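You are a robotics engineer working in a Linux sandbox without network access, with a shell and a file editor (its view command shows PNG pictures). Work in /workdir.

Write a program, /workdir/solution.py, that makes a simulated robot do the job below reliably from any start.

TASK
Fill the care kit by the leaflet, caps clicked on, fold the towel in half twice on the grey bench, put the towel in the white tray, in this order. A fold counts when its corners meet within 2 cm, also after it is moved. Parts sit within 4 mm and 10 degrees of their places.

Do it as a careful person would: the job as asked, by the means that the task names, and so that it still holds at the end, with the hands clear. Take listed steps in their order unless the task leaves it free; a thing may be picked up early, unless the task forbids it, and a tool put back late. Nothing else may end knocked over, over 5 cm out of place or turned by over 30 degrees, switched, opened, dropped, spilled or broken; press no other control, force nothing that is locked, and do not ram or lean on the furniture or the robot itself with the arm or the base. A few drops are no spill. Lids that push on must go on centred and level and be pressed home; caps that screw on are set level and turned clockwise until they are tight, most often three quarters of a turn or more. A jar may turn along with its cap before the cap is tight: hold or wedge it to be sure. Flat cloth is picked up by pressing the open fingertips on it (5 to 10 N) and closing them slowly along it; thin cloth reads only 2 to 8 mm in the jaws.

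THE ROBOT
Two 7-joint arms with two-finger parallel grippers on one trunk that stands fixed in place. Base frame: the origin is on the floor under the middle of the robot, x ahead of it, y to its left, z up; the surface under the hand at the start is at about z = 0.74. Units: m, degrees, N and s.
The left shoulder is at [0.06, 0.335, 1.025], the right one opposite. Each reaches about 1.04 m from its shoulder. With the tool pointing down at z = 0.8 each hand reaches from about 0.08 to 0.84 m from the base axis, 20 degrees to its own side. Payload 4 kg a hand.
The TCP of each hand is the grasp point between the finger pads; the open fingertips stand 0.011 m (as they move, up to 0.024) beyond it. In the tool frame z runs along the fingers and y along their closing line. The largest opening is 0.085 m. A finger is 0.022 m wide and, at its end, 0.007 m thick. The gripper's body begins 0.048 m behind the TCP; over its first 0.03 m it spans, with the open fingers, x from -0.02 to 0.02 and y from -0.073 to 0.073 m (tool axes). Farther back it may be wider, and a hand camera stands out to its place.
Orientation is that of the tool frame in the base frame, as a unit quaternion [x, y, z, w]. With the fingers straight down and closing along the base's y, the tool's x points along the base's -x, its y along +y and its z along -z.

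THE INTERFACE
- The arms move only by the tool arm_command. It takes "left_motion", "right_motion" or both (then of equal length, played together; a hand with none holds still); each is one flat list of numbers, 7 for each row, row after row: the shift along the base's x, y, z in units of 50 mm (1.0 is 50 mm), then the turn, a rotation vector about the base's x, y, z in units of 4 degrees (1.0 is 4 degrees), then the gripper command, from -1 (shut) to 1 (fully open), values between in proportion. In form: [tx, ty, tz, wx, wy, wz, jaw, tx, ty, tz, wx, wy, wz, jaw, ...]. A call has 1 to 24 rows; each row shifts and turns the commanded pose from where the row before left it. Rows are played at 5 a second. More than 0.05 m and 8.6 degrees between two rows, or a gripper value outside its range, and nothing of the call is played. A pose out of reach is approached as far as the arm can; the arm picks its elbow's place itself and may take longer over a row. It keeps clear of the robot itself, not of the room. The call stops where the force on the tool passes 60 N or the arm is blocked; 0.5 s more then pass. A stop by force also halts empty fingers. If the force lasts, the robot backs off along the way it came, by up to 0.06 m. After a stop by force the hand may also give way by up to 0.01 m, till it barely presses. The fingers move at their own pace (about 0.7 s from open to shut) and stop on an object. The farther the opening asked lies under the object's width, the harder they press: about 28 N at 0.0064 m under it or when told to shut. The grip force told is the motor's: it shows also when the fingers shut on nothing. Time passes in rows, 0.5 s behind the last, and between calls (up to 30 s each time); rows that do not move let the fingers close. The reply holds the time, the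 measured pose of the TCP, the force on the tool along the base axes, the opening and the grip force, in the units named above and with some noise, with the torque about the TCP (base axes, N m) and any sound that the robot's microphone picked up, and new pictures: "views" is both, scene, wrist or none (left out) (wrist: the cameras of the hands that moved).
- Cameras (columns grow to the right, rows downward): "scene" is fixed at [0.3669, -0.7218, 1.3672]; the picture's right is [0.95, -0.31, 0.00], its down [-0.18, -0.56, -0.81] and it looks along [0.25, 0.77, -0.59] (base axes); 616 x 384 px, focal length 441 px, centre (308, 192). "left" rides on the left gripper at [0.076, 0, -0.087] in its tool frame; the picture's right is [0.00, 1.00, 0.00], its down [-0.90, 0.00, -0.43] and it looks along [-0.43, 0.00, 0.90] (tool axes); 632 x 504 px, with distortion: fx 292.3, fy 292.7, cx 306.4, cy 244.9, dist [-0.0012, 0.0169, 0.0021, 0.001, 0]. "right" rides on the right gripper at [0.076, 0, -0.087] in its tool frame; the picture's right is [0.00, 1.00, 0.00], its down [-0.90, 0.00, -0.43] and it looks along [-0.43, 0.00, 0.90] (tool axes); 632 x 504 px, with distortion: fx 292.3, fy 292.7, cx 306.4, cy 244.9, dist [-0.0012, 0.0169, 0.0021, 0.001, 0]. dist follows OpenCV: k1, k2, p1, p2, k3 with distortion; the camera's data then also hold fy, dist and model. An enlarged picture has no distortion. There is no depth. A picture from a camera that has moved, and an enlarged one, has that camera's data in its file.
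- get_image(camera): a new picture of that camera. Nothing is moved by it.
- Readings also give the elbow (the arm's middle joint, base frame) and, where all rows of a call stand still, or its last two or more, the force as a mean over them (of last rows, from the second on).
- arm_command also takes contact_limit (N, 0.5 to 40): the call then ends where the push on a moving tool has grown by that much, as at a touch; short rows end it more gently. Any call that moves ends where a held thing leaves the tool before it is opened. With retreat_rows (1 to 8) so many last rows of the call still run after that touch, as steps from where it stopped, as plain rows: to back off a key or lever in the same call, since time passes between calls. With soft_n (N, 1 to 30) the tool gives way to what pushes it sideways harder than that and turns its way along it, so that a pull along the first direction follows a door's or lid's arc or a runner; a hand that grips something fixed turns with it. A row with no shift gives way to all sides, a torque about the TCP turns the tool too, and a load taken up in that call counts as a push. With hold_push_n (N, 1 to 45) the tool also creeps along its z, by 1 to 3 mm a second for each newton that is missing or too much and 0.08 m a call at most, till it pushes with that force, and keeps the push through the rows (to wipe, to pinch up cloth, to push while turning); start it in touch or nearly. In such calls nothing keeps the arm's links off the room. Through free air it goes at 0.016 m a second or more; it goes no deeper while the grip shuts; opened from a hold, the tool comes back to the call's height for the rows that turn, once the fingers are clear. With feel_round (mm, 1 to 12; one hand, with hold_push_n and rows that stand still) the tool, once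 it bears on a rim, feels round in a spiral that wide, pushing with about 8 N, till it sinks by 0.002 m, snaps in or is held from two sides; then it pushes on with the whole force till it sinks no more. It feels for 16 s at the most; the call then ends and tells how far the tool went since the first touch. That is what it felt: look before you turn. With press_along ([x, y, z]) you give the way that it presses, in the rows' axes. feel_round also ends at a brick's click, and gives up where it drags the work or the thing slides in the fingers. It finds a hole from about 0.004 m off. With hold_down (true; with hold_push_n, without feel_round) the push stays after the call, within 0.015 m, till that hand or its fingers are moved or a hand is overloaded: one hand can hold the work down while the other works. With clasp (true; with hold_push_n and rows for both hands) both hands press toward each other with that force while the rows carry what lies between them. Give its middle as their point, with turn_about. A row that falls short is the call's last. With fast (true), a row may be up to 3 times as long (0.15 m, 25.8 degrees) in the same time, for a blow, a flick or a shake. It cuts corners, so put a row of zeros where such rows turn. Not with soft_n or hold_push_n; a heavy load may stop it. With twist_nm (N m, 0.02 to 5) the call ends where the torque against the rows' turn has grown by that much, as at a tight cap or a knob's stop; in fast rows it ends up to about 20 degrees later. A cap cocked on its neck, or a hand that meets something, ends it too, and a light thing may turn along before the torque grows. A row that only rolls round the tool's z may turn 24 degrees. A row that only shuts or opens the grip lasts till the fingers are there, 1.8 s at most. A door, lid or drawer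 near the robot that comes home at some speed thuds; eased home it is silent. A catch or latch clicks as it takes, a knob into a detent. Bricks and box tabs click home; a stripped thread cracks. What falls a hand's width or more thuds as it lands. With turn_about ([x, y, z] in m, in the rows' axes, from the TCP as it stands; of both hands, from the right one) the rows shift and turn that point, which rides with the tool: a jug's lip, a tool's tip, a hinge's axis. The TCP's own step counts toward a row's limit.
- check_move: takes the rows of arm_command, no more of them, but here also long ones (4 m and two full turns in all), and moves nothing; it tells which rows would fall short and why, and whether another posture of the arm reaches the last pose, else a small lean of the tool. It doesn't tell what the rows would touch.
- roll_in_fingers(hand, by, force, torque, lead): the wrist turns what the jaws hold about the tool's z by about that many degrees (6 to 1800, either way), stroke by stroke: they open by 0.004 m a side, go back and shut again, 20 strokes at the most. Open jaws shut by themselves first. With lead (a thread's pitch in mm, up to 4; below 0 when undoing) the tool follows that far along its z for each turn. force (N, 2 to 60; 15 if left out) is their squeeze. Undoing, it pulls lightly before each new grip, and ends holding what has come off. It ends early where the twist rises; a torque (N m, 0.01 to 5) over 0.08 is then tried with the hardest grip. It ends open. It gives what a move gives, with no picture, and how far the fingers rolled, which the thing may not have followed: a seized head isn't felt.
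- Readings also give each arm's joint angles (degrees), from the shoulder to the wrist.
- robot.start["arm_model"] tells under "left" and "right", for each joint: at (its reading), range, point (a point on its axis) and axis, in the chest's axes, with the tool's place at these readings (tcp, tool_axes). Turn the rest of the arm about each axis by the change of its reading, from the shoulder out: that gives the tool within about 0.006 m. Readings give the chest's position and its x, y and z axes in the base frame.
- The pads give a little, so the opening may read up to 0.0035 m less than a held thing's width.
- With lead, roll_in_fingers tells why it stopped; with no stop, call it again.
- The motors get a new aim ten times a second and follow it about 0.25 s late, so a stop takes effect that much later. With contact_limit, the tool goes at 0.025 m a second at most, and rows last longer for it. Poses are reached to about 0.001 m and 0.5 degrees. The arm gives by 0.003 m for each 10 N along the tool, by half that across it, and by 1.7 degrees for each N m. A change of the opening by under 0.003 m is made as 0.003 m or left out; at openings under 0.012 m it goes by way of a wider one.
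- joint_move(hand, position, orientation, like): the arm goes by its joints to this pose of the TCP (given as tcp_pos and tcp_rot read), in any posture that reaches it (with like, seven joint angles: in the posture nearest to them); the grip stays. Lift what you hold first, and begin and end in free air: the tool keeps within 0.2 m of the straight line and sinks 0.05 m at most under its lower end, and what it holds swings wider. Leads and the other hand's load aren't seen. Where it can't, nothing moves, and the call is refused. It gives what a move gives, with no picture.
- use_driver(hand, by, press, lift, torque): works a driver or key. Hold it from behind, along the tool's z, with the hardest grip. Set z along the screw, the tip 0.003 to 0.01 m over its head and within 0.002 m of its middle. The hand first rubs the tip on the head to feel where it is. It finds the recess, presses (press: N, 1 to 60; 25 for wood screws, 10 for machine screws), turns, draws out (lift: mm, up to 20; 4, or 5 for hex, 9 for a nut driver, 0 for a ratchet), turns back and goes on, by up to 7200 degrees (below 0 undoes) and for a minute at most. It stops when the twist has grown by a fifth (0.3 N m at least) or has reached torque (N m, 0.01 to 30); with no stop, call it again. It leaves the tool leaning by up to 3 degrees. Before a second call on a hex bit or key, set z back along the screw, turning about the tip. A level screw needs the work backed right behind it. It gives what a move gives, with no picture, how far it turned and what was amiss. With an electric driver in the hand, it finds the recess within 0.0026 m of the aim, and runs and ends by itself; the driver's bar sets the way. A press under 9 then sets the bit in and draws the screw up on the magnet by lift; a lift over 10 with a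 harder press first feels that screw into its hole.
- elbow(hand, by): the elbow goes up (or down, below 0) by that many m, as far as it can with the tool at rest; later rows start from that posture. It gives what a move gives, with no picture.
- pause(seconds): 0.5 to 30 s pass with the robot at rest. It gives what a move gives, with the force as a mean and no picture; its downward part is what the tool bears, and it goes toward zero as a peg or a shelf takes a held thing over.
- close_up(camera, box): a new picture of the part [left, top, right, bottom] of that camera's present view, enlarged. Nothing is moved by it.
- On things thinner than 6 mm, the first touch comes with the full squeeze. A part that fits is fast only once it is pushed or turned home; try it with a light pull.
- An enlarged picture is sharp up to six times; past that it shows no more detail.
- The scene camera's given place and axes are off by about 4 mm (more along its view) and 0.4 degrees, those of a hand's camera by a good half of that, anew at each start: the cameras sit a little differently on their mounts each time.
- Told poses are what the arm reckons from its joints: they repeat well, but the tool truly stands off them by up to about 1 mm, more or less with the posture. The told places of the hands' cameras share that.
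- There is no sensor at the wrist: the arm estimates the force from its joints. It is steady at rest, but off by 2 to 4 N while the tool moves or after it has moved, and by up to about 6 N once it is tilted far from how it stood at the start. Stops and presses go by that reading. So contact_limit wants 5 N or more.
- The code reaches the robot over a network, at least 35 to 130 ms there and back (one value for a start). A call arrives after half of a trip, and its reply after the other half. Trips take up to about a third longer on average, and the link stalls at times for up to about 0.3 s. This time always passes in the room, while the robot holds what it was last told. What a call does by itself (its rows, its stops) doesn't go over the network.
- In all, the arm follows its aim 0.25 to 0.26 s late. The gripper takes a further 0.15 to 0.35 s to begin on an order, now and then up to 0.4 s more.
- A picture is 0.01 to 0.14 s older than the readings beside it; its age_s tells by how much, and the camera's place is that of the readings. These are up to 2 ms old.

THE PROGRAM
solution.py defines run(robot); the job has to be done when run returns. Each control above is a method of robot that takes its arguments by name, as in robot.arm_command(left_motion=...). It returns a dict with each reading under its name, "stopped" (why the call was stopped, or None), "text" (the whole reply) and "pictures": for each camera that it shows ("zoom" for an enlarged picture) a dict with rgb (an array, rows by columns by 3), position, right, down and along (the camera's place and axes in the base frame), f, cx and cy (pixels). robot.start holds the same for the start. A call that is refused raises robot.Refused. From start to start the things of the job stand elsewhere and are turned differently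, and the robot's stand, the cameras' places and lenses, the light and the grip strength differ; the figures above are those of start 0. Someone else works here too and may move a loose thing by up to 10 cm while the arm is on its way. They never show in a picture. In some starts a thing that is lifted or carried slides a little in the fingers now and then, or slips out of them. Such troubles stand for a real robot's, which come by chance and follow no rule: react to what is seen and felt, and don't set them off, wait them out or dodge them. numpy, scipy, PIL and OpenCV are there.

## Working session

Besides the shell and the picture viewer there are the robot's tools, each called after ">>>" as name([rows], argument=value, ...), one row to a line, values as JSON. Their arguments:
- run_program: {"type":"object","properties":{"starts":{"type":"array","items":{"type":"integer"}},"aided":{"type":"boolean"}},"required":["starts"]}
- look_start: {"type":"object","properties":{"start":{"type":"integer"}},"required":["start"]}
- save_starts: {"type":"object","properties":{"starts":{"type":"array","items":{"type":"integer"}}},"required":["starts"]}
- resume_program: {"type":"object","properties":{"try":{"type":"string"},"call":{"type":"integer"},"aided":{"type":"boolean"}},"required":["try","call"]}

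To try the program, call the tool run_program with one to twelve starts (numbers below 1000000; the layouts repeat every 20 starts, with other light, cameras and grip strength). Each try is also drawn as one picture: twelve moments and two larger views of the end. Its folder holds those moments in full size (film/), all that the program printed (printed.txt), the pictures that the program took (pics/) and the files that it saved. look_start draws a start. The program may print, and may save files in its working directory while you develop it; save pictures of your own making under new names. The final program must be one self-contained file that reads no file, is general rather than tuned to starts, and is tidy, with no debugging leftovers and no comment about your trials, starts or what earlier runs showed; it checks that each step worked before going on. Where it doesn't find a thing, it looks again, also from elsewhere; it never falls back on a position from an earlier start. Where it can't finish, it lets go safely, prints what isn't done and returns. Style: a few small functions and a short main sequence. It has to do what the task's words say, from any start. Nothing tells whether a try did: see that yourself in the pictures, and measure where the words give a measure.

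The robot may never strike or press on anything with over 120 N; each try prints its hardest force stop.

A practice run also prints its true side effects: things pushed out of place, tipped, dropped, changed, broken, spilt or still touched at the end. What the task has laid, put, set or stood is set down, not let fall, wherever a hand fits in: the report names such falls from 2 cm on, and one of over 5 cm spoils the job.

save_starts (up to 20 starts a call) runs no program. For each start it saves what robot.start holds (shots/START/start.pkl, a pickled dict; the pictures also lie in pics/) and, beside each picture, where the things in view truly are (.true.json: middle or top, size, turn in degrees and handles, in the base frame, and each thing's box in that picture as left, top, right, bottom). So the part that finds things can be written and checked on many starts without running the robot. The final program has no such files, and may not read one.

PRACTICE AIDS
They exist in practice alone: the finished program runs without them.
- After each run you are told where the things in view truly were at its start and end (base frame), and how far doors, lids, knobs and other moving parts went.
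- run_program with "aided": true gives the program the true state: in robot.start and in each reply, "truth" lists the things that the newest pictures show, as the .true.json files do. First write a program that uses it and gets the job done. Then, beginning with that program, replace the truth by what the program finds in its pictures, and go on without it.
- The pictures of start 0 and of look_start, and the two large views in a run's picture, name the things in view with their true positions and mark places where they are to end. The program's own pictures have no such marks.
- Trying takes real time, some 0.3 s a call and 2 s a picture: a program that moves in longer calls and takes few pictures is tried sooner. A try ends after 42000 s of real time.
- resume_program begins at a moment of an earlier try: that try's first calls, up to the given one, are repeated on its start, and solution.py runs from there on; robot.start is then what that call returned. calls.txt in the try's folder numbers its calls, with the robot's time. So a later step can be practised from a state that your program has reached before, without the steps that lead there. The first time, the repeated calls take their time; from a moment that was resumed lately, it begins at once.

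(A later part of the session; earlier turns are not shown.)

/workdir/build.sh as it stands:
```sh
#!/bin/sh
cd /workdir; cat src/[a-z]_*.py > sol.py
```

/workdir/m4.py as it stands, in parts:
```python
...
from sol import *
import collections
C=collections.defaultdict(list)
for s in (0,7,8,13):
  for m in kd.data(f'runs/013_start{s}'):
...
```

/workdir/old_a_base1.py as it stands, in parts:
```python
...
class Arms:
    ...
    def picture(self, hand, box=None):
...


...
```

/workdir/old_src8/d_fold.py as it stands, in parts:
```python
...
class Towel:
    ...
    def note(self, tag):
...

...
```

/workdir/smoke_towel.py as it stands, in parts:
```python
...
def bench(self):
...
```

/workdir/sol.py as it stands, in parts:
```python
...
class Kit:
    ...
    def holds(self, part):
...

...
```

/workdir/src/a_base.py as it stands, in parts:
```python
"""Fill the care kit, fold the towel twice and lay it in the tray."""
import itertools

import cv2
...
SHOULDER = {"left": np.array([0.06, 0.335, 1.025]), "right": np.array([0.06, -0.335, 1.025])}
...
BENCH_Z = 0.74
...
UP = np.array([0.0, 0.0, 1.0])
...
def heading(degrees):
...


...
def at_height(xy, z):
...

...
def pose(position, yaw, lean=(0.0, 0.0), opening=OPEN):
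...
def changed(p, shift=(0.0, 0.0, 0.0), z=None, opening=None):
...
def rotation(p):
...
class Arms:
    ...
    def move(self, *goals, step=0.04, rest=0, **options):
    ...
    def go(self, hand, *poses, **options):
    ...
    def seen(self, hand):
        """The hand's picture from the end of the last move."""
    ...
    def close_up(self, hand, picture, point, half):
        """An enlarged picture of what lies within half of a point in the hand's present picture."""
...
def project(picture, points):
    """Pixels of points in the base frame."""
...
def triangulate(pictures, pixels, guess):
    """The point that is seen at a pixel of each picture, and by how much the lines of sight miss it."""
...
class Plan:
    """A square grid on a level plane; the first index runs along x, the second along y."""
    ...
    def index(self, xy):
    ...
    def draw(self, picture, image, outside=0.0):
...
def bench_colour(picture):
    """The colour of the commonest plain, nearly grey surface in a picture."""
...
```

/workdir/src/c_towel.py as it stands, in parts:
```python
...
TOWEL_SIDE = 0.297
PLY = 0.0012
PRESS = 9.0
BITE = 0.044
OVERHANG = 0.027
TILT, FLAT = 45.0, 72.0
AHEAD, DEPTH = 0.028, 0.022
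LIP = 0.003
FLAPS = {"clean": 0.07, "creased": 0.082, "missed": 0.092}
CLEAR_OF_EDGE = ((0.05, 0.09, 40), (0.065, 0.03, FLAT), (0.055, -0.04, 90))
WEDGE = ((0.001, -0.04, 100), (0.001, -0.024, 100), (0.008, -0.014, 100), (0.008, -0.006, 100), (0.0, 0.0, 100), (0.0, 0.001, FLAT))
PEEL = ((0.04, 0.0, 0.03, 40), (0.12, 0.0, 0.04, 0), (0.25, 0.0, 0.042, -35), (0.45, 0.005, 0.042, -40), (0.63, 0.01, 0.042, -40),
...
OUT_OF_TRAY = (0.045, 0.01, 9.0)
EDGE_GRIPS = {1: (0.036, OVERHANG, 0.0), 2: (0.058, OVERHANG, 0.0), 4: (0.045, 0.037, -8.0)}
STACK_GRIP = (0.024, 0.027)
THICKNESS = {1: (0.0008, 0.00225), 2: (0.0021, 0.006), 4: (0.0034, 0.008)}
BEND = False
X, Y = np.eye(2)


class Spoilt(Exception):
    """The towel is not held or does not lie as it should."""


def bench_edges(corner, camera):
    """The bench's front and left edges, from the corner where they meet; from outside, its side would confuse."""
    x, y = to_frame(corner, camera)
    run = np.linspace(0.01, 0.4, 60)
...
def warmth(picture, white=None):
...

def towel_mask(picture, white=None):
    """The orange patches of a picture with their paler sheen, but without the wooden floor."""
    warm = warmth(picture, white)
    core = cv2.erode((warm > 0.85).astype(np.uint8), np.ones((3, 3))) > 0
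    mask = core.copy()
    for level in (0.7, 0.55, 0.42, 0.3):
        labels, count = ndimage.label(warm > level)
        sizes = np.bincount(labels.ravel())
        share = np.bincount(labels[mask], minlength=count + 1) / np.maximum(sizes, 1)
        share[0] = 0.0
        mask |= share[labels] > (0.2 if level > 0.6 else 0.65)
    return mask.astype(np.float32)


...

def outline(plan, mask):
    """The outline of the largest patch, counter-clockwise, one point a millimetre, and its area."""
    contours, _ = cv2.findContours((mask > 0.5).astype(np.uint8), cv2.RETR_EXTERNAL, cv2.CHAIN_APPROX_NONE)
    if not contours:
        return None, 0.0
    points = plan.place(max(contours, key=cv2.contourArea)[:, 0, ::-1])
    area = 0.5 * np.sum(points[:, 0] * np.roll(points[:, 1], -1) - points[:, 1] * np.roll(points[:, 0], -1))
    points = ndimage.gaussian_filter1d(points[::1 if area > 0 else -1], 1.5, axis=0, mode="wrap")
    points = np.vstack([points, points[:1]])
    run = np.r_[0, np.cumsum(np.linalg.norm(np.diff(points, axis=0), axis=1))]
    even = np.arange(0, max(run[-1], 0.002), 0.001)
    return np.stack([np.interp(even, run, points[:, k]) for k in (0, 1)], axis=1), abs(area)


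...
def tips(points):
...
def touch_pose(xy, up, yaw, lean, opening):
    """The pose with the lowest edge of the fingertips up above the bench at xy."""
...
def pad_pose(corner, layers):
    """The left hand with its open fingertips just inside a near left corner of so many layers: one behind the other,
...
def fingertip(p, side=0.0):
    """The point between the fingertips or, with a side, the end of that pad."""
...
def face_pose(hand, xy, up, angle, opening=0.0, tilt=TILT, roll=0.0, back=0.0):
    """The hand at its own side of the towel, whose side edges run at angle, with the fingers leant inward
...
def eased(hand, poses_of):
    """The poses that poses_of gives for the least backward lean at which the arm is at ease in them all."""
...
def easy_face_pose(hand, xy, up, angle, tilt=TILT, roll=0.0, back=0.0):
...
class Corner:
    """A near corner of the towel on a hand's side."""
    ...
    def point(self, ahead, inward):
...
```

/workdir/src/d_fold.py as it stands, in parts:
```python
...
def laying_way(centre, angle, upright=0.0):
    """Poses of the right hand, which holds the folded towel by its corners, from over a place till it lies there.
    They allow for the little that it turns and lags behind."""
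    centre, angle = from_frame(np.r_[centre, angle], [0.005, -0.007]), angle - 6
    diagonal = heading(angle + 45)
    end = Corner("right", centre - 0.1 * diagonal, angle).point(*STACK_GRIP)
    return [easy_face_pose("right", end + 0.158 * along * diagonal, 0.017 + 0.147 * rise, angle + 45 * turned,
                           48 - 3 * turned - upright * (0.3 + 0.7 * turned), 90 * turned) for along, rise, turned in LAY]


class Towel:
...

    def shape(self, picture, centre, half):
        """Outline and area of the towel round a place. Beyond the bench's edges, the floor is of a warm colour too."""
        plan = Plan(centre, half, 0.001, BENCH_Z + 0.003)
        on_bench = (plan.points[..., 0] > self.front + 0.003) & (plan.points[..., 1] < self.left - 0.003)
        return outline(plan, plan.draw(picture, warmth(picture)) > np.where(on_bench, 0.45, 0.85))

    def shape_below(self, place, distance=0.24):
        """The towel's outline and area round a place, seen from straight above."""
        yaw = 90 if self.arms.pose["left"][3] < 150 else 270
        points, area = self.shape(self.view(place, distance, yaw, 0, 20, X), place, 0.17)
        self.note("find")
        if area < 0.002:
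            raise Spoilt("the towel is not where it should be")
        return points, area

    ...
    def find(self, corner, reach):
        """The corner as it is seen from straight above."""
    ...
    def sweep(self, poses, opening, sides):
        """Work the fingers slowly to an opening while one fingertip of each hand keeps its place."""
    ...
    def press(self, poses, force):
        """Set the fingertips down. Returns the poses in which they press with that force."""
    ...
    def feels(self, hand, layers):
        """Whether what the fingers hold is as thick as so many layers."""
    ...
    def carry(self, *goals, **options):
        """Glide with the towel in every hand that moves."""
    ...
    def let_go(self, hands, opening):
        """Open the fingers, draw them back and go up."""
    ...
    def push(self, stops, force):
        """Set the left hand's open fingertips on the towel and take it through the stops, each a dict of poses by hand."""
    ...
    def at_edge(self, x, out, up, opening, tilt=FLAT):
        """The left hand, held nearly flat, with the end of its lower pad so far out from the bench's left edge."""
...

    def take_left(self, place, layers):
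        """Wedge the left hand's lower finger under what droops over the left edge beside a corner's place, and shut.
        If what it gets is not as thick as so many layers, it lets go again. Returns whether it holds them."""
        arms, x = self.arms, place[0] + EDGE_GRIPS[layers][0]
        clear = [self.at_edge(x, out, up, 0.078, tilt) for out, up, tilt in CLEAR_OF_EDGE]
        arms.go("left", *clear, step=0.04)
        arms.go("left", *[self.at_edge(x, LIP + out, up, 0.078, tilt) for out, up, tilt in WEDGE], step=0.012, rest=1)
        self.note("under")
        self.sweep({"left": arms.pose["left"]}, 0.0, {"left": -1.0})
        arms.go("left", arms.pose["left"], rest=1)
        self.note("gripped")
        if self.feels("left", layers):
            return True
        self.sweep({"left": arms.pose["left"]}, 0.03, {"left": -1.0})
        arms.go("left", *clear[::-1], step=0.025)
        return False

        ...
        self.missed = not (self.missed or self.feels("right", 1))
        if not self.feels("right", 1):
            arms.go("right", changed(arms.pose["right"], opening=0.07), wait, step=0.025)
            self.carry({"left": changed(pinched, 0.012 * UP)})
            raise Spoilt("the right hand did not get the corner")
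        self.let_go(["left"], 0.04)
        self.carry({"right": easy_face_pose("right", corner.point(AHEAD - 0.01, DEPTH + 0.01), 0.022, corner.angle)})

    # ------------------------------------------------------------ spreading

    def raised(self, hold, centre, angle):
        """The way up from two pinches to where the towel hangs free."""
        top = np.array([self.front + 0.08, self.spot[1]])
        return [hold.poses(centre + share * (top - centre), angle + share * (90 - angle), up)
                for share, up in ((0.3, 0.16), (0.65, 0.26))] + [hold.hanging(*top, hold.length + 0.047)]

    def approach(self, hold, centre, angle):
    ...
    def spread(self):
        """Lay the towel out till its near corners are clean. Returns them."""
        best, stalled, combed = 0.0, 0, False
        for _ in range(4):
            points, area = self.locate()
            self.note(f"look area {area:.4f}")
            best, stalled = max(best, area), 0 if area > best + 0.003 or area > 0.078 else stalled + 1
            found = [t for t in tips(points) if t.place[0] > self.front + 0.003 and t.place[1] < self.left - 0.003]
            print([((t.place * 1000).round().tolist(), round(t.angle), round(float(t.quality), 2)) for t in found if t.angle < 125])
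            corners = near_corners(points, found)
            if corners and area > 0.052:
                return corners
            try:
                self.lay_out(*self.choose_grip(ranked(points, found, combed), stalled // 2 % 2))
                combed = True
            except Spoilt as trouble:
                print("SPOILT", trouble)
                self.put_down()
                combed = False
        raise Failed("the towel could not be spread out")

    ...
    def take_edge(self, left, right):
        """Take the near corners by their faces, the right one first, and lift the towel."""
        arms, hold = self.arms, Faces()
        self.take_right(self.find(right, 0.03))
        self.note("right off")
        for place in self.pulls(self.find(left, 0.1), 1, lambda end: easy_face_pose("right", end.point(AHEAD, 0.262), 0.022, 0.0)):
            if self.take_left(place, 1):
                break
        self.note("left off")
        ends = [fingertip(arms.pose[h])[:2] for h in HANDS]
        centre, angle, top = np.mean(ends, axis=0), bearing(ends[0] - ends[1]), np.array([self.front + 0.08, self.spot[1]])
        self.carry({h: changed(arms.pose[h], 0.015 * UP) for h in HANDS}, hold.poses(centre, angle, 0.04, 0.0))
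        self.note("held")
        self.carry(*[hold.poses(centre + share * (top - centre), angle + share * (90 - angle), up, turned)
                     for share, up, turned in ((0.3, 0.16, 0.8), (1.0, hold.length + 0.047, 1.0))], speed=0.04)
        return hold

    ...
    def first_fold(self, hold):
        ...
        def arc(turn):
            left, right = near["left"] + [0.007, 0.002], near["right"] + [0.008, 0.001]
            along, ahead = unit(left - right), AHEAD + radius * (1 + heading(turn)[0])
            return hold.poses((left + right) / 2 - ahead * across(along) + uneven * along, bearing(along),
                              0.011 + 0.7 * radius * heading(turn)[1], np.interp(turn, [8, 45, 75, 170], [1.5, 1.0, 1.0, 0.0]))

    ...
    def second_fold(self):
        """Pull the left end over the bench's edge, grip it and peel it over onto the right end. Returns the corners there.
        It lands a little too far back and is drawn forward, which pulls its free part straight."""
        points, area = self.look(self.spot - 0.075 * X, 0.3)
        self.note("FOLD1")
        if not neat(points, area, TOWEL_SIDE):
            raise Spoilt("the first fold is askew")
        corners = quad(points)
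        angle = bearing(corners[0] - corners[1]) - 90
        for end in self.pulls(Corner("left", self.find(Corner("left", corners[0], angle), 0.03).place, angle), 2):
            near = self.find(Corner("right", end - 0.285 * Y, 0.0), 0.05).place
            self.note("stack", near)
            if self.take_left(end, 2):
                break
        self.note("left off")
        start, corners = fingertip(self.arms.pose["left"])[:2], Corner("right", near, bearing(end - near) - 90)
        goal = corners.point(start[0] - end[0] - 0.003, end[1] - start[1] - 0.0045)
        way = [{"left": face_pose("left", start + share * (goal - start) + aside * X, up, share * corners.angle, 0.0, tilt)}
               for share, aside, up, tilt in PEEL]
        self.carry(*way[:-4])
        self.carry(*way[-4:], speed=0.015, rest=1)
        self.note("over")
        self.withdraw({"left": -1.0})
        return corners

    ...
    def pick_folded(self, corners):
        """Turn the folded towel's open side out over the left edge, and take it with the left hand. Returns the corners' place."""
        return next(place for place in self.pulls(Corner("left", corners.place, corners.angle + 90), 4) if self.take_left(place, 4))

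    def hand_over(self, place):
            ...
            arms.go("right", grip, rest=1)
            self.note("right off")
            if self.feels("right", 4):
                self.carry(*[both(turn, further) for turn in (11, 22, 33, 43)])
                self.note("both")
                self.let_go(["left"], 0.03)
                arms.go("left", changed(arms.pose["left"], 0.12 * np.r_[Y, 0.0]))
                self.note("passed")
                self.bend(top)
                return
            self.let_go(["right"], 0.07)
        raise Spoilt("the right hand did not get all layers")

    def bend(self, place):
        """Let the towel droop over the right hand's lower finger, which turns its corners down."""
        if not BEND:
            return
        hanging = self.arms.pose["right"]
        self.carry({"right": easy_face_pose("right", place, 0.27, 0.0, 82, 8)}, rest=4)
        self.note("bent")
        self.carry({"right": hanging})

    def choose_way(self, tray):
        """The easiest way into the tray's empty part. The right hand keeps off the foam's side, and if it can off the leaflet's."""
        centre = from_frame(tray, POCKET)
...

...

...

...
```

```bash
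cd /workdir; cat > ed.py <<'E'
"""tiny edit helper: with Ed(path) as e: e.rep(a,b); e.between(start,end,new)"""
class Ed:
    def __init__(s,p): s.p=p; s.s=open(p).read()
    def __enter__(s): return s
    def __exit__(s,t,*a):
        if t is None: open(s.p,'w').write(s.s)
    def rep(s,a,b,n=1):
        assert s.s.count(a)==n,(a,s.s.count(a)); s.s=s.s.replace(a,b)
    def between(s,a,b,new):
        assert s.s.count(a)==1,(a,s.s.count(a)); i=s.s.index(a); j=s.s.index(b,i+1); s.s=s.s[:i]+new+s.s[j:]
E
python3 - <<'E'
from ed import Ed
with Ed('src/c_towel.py') as e:
    e.between('WEDGE = (','LIFT = ','''WEDGE = ((0.004, -0.04, 100), (0.004, -0.024, 100), (0.011, -0.014, 100), (0.011, -0.006, 100), (0.003, 0.0, 100), (0.003, 0.001, FLAT))
SHORT_WEDGE = ((0.004, -0.04, 100), (0.004, -0.016, 100), (0.006, -0.008, 100), (0.003, 0.0, 100), (0.003, 0.009, 80), (-0.007, 0.009, FLAT))
PEEL = ((0.04, 0.0, 0.03, 40), (0.12, 0.0, 0.04, 0), (0.25, 0.004, 0.042, -35), (0.45, 0.01, 0.042, -40), (0.63, 0.012, 0.042, -40),
        (0.8, 0.009, 0.038, -40), (0.95, 0.003, 0.03, -40), (1.0, 0.0, 0.018, -40), (1.0, 0.0, 0.014, -40))
''')
    e.rep("OVERHANG = 0.027\n","")
    e.rep("LIP = 0.003\n","")
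    e.rep('''EDGE_GRIPS = {1: (0.036, OVERHANG, 0.0), 2: (0.058, OVERHANG, 0.0), 4: (0.045, 0.037, -8.0)}
''','')
    e.rep('''BEND = False
X, Y = np.eye(2)
''','''X, Y = np.eye(2)

# How the left hand takes so many layers over the bench's left edge: how far from their corner,
# with what overhang in each try, and with the towel at what angle.
EdgeGrip = collections.namedtuple("EdgeGrip", "layers ahead overhangs angle")
CLEAN = EdgeGrip(1, 0.036, (0.027, 0.017, 0.027), 0.0)
CREASED = EdgeGrip(1, 0.022, (0.017, 0.027, 0.014), 0.0)
STRIP = EdgeGrip(2, 0.058, (0.027, 0.031, 0.035), 0.0)
SQUARE = EdgeGrip(4, 0.045, (0.037, 0.037, 0.037), -8.0)
''')
    e.between('def towel_mask','def outline','''def sight_ends(picture):
    """Where the lines of sight of an enlarged picture meet the level of the bench."""
    v, u = np.indices(picture["rgb"].shape[:2])[..., None] + 0.5
    sight = picture["f"] * picture["along"] + (u - picture["cx"]) * picture["right"] + (v - picture["cy"]) * picture["down"]
    return picture["position"] + sight * (BENCH_Z - picture["position"][2]) / np.minimum(sight[..., 2:], -1.0)


def lowest_point(picture, mask, place, reach):
    """The lowest pixel of a picture's mask within reach of a place, or None."""
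    scale = picture["f"] / np.linalg.norm(place - picture["position"])
    labels = ndimage.label(mask, np.ones((3, 3)))[0]
    pixels = np.argwhere((labels > 0) & (np.bincount(labels.ravel())[labels] > 300))[:, ::-1] + 0.5
    pixels = pixels[np.linalg.norm(pixels - project(picture, place), axis=1) < reach * scale]
    if not len(pixels):
        return None
    return pixels[pixels[:, 1] > pixels[:, 1].max() - 0.001 * scale].mean(axis=0) + [0.0, 0.001 * scale]


''')
with Ed('src/a_base.py') as e: e.rep("import itertools\n","import collections\nimport itertools\n")
with Ed('src/d_fold.py') as e:
    e.rep("angle - 6\n","angle - 3\n")
    e.between('    def shape(self','    def shape_below','''    def on_bench(self, places):
        return (places[..., 0] > self.front + 0.003) & (places[..., 1] < self.left - 0.003)

    def shape(self, picture, centre, half):
        """Outline and area of the towel round a place. Beyond the bench's edges, the floor is of a warm colour too."""
        plan = Plan(centre, half, 0.001, BENCH_Z + 0.003)
        return outline(plan, plan.draw(picture, warmth(picture)) > np.where(self.on_bench(plan.points), 0.45, 0.85))

''')
    e.rep("found = [t for t in tips(points) if t.place[0] > self.front + 0.003 and t.place[1] < self.left - 0.003]","found = [t for t in tips(points) if self.on_bench(t.place)]")
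    e.between('    def take_left','    # ------------------------------------------------------------ spreading','''    def take_left(self, place, grip):
        """Wedge the left hand's lower finger under what droops over the left edge beside a corner's place, and shut.
        If what it gets is too thick or too thin, it lets go again. Returns whether it holds."""
        arms, x = self.arms, place[0] + grip.ahead
        clear, wedge = [[self.at_edge(x, out, up, 0.078, tilt) for out, up, tilt in way]
                        for way in (CLEAR_OF_EDGE, WEDGE if place[1] > self.left + 0.022 else SHORT_WEDGE)]
        arms.go("left", *clear, step=0.04)
        arms.go("left", *wedge, step=0.012, rest=1)
        self.note("under")
        self.sweep({"left": arms.pose["left"]}, 0.0, {"left": -1.0})
        arms.go("left", arms.pose["left"], rest=1)
        self.note("gripped")
        if self.feels("left", grip.layers):
            return True
        self.sweep({"left": arms.pose["left"]}, 0.03, {"left": -1.0})
        arms.go("left", changed(arms.pose["left"], 0.02 * np.r_[Y, 0.0]), *clear[::-1], step=0.025)
        return False

    def pulls(self, corner, grip, follow=None):
        """Pull a corner out over the bench's left edge and yield its place, for each try at a grip. A right hand that holds
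        the towel follows by the pose that follow gives. The folded towel is measured by its inner side, for it slides
        off if it is pulled too far."""
        farthest = SHOULDER["left"][0] + np.sqrt(0.634 ** 2 - (self.left + 0.05) ** 2) - grip.ahead
        ahead, square = min(max(corner.place[0], 0.31, self.front + 0.05), farthest), grip is SQUARE
        for out in grip.overhangs:
            end = Corner("left", np.array([ahead, self.left + out]), grip.angle)
            stops = [{"left": pad_pose(c, grip.layers)} for c in (corner, end)]
            if follow:
                stops[0]["right"], stops[1]["right"] = self.arms.pose["right"], follow(end)
            self.push(stops, 6.0)
            points = self.shape_below(end.point(0.02, 0.075 if square else 0.035), 0.3 if square else 0.24)[0]
            x = (points[np.abs(points[:, 1] - self.left + 0.012) < 0.012, 0] - (out + 0.024) * heading(grip.angle)[1]).min(initial=ahead)
            beside = points[np.abs(points[:, 0] - x - 0.035) < 0.035, 1]
            y = beside.min(initial=9.0) + TOWEL_SIDE / 2 + 0.011 if square else beside.max(initial=-9.0)
            print("   edge", round(x - end.place[0], 3), "overhang", round(y - self.left, 3), round(beside.max(initial=-9.0) - self.left, 3))
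            if abs(y - self.left) > 0.08 or abs(x - ahead) > 0.05:
                break
            corner = Corner("left", np.array([x, y + 0.004]), grip.angle)
            if (-0.016 if square else 0.003 - out) < y - end.place[1] < 0.013:
                yield np.array([x, end.place[1]])
                corner.place[1] = corner.place[1] if square else end.place[1]
        raise Spoilt("the left hand did not get the towel's edge")

    def hanging_tip(self, views, place):
        """The corner that hangs free near a place, as the right hand sees it from these views, or None."""
        arms, pictures, pixels = self.arms, [], []
        for view in views:
            arms.go("right", view, step=0.025, rest=2, views="wrist")
            self.note("flank")
            wide = arms.seen("right")
            pictures.append(arms.close_up("right", wide, place, 0.07))
            mask = warmth(pictures[-1], bench_colour(wide)) > np.where(self.on_bench(sight_ends(pictures[-1])), 0.61, 0.85)
            pixels.append(lowest_point(pictures[-1], mask, place, 0.062))
        if any(pixel is None for pixel in pixels):
            return None
        tip, miss = triangulate(pictures, pixels, place)
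        print("   flank", ((tip - place) * 1000).round().tolist(), round(miss * 1000, 1))
        self.note("tip", tip)
        return tip if miss < 0.004 and np.linalg.norm(tip - place) < 0.055 and tip[2] > BENCH_Z + 0.01 else None

    def take_right(self, corner):
        """The left hand pinches the right side edge up, and the right hand shuts on the corner that then hangs free.
        If that fails, the edge is set down again; the next try leaves a flap of another length."""
        arms, yaw = self.arms, 270 + corner.angle
        flap = FLAPS["missed" if self.missed else "creased" if self.creased_near else "clean"]
        pinch = touch_pose(corner.point(flap + BITE / 2, 0.028), PLY, yaw, (0.0, 0.0), BITE)
        lifted = touch_pose(corner.point(flap - 0.005, 0.028), 0.06 + flap / 2, yaw, -35 * heading(corner.angle + 90), 0.0)

        def round_tip(tip, *shifts):
            def poses(back):
                p = face_pose("right", tip, 0.0, corner.angle, 0.0, 55, np.interp(tip[2] - lifted[2], [-0.04, -0.015], [-65, -10]), back)
                return [changed(p, tip + rotation(p).apply(np.add([AHEAD, 0.0, DEPTH], shift)) - fingertip(p), opening=0.07) for shift in shifts]
            return eased("right", poses)

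        low = at_height(corner.point(flap - 0.04, -0.017), BENCH_Z + 0.035)
        wait, = round_tip(low, (0.03, 0.0, -0.13))
        arms.move({"left": changed(pinch, 0.08 * UP), "right": wait}, step=0.05)
        self.sweep(self.press({"left": pinch}, PRESS), 0.0, {"left": -1.0})
        pinched = arms.pose["left"]
        self.carry({"left": lifted})
        for aside in (0.0, 0.016, -0.016):
            tip = self.hanging_tip(round_tip(low, *[(-0.015, aside + y, -0.09) for y in (0.027, -0.027)]), low + [-0.005, -0.003, 0.033])
            if tip is None:
                continue
            before, grip = round_tip(tip, (0.0, 0.0, -0.05), (0.0, 0.0, 0.0))
            arms.go("right", before, grip, step=0.015, rest=1, contact_limit=15)
            arms.go("right", changed(grip, opening=0.0), rest=1)
            self.note("rightgrip")
            if self.feels("right", 1):
                self.missed = False
                self.let_go(["left"], 0.04)
                return self.carry({"right": easy_face_pose("right", corner.point(AHEAD - 0.01, DEPTH + 0.01), 0.022, corner.angle)})
            arms.go("right", grip, before, step=0.025)
        self.missed = not self.missed
        arms.go("right", wait, step=0.025)
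        self.carry({"left": changed(pinched, 0.012 * UP)})
        raise Spoilt("the right hand did not get the corner")

''')
    e.between('        for place in self.pulls(self.find(left','        self.note("left off")','''        grip = CREASED if self.creased_near else CLEAN
        for place in self.pulls(self.find(left, 0.1), grip, lambda end: easy_face_pose("right", end.point(AHEAD, 0.262), 0.022, 0.0)):
            if self.take_left(place, grip):
                break
''')
    e.rep('near["left"] + [0.007, 0.002], near["right"] + [0.008, 0.001]','near["left"] + [-0.005, 0.002], near["right"] + [0.007, 0.003]')
    e.rep("0.03).place, angle), 2):","0.03).place, angle), STRIP):")
    e.rep("if self.take_left(end, 2):","if self.take_left(end, STRIP):")
    e.rep("corners.angle + 90), 4) if self.take_left(place, 4))","corners.angle + 90), SQUARE) if self.take_left(place, SQUARE))")
    e.rep("                self.bend(top)\n","")
    e.between('    def bend','    def choose_way','')
    e.rep('''        It lands a little too far back and is drawn forward, which pulls its free part straight."""''','''        It goes in a slight bow, which pulls its free part straight."""''')
E
grep -n "OVERHANG\|LIP\b\|EDGE_GRIPS\|towel_mask\|BEND" src/*.py; ./build.sh
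sed -i 's/^sol.lowest_point=.*/sol.lowest_point=lambda p,m,place,r:project(p,place)/' smoke_towel.py
python3 smoke_towel.py exp_towel18 0 11 15 7 18
```

```text
0 136 288 {} GAPS {'tip': 0.024, 'rightgrip': 0.017, 'offered': 0.014, 'combed': 0.014, 'right off': 0.014, 'both': 0.016} LOW {'look area 0.0471l': -0.004, 'look area 0.0471r': -0.004, 'pressedl': -0.008, 'pressedr': -0.007, 'shutl': -0.002, 'shutr': -0.002, 'findl': -0.006, 'drawnl': 0.001, 'drawnr': 0.001, 'FOLD2l': 0.0} ['END']
11 138 296 {} GAPS {'tip': 0.024, 'rightgrip': 0.017, 'offered': 0.014, 'combed': 0.014, 'right off': 0.014, 'both': 0.016} LOW {'look area 0.0471l': -0.004, 'look area 0.0471r': -0.004, 'pressedl': -0.007, 'pressedr': -0.007, 'shutl': -0.001, 'shutr': -0.001, 'findl': -0.006, 'drawnl': 0.001, 'drawnr': 0.001, 'FOLD2l': 0.0} ['END']
15 138 297 {} GAPS {'tip': 0.024, 'rightgrip': 0.017, 'offered': 0.014, 'combed': 0.014, 'right off': 0.014, 'both': 0.016} LOW {'look area 0.0473l': -0.004, 'look area 0.0473r': -0.004, 'pressedl': -0.007, 'pressedr': -0.007, 'shutl': -0.001, 'shutr': -0.001, 'findl': -0.006, 'drawnl': 0.001, 'drawnr': 0.001, 'FOLD2l': 0.0} ['END']
7 138 294 {} GAPS {'tip': 0.024, 'rightgrip': 0.017, 'offered': 0.014, 'combed': 0.014, 'right off': 0.014, 'both': 0.016} LOW {'look area 0.0471l': -0.004, 'look area 0.0471r': -0.004, 'pressedl': -0.007, 'pressedr': -0.007, 'shutl': -0.001, 'shutr': -0.001, 'findl': -0.006, 'drawnl': 0.001, 'drawnr': 0.001, 'FOLD2l': 0.0} ['END']
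18 137 292 {} GAPS {'tip': 0.024, 'rightgrip': 0.017, 'offered': 0.014, 'combed': 0.014, 'right off': 0.014, 'both': 0.016} LOW {'look area 0.0471l': -0.004, 'look area 0.0471r': -0.004, 'pressedl': -0.008, 'pressedr': -0.007, 'shutl': -0.002, 'shutr': -0.002, 'findl': -0.006, 'drawnl': 0.001, 'drawnr': 0.001, 'FOLD2l': 0.0} ['END']
```

```bash
cd /workdir; cp exp_towel18.py solution.py; cp -r src old_src19
```

```text
(no output)
```

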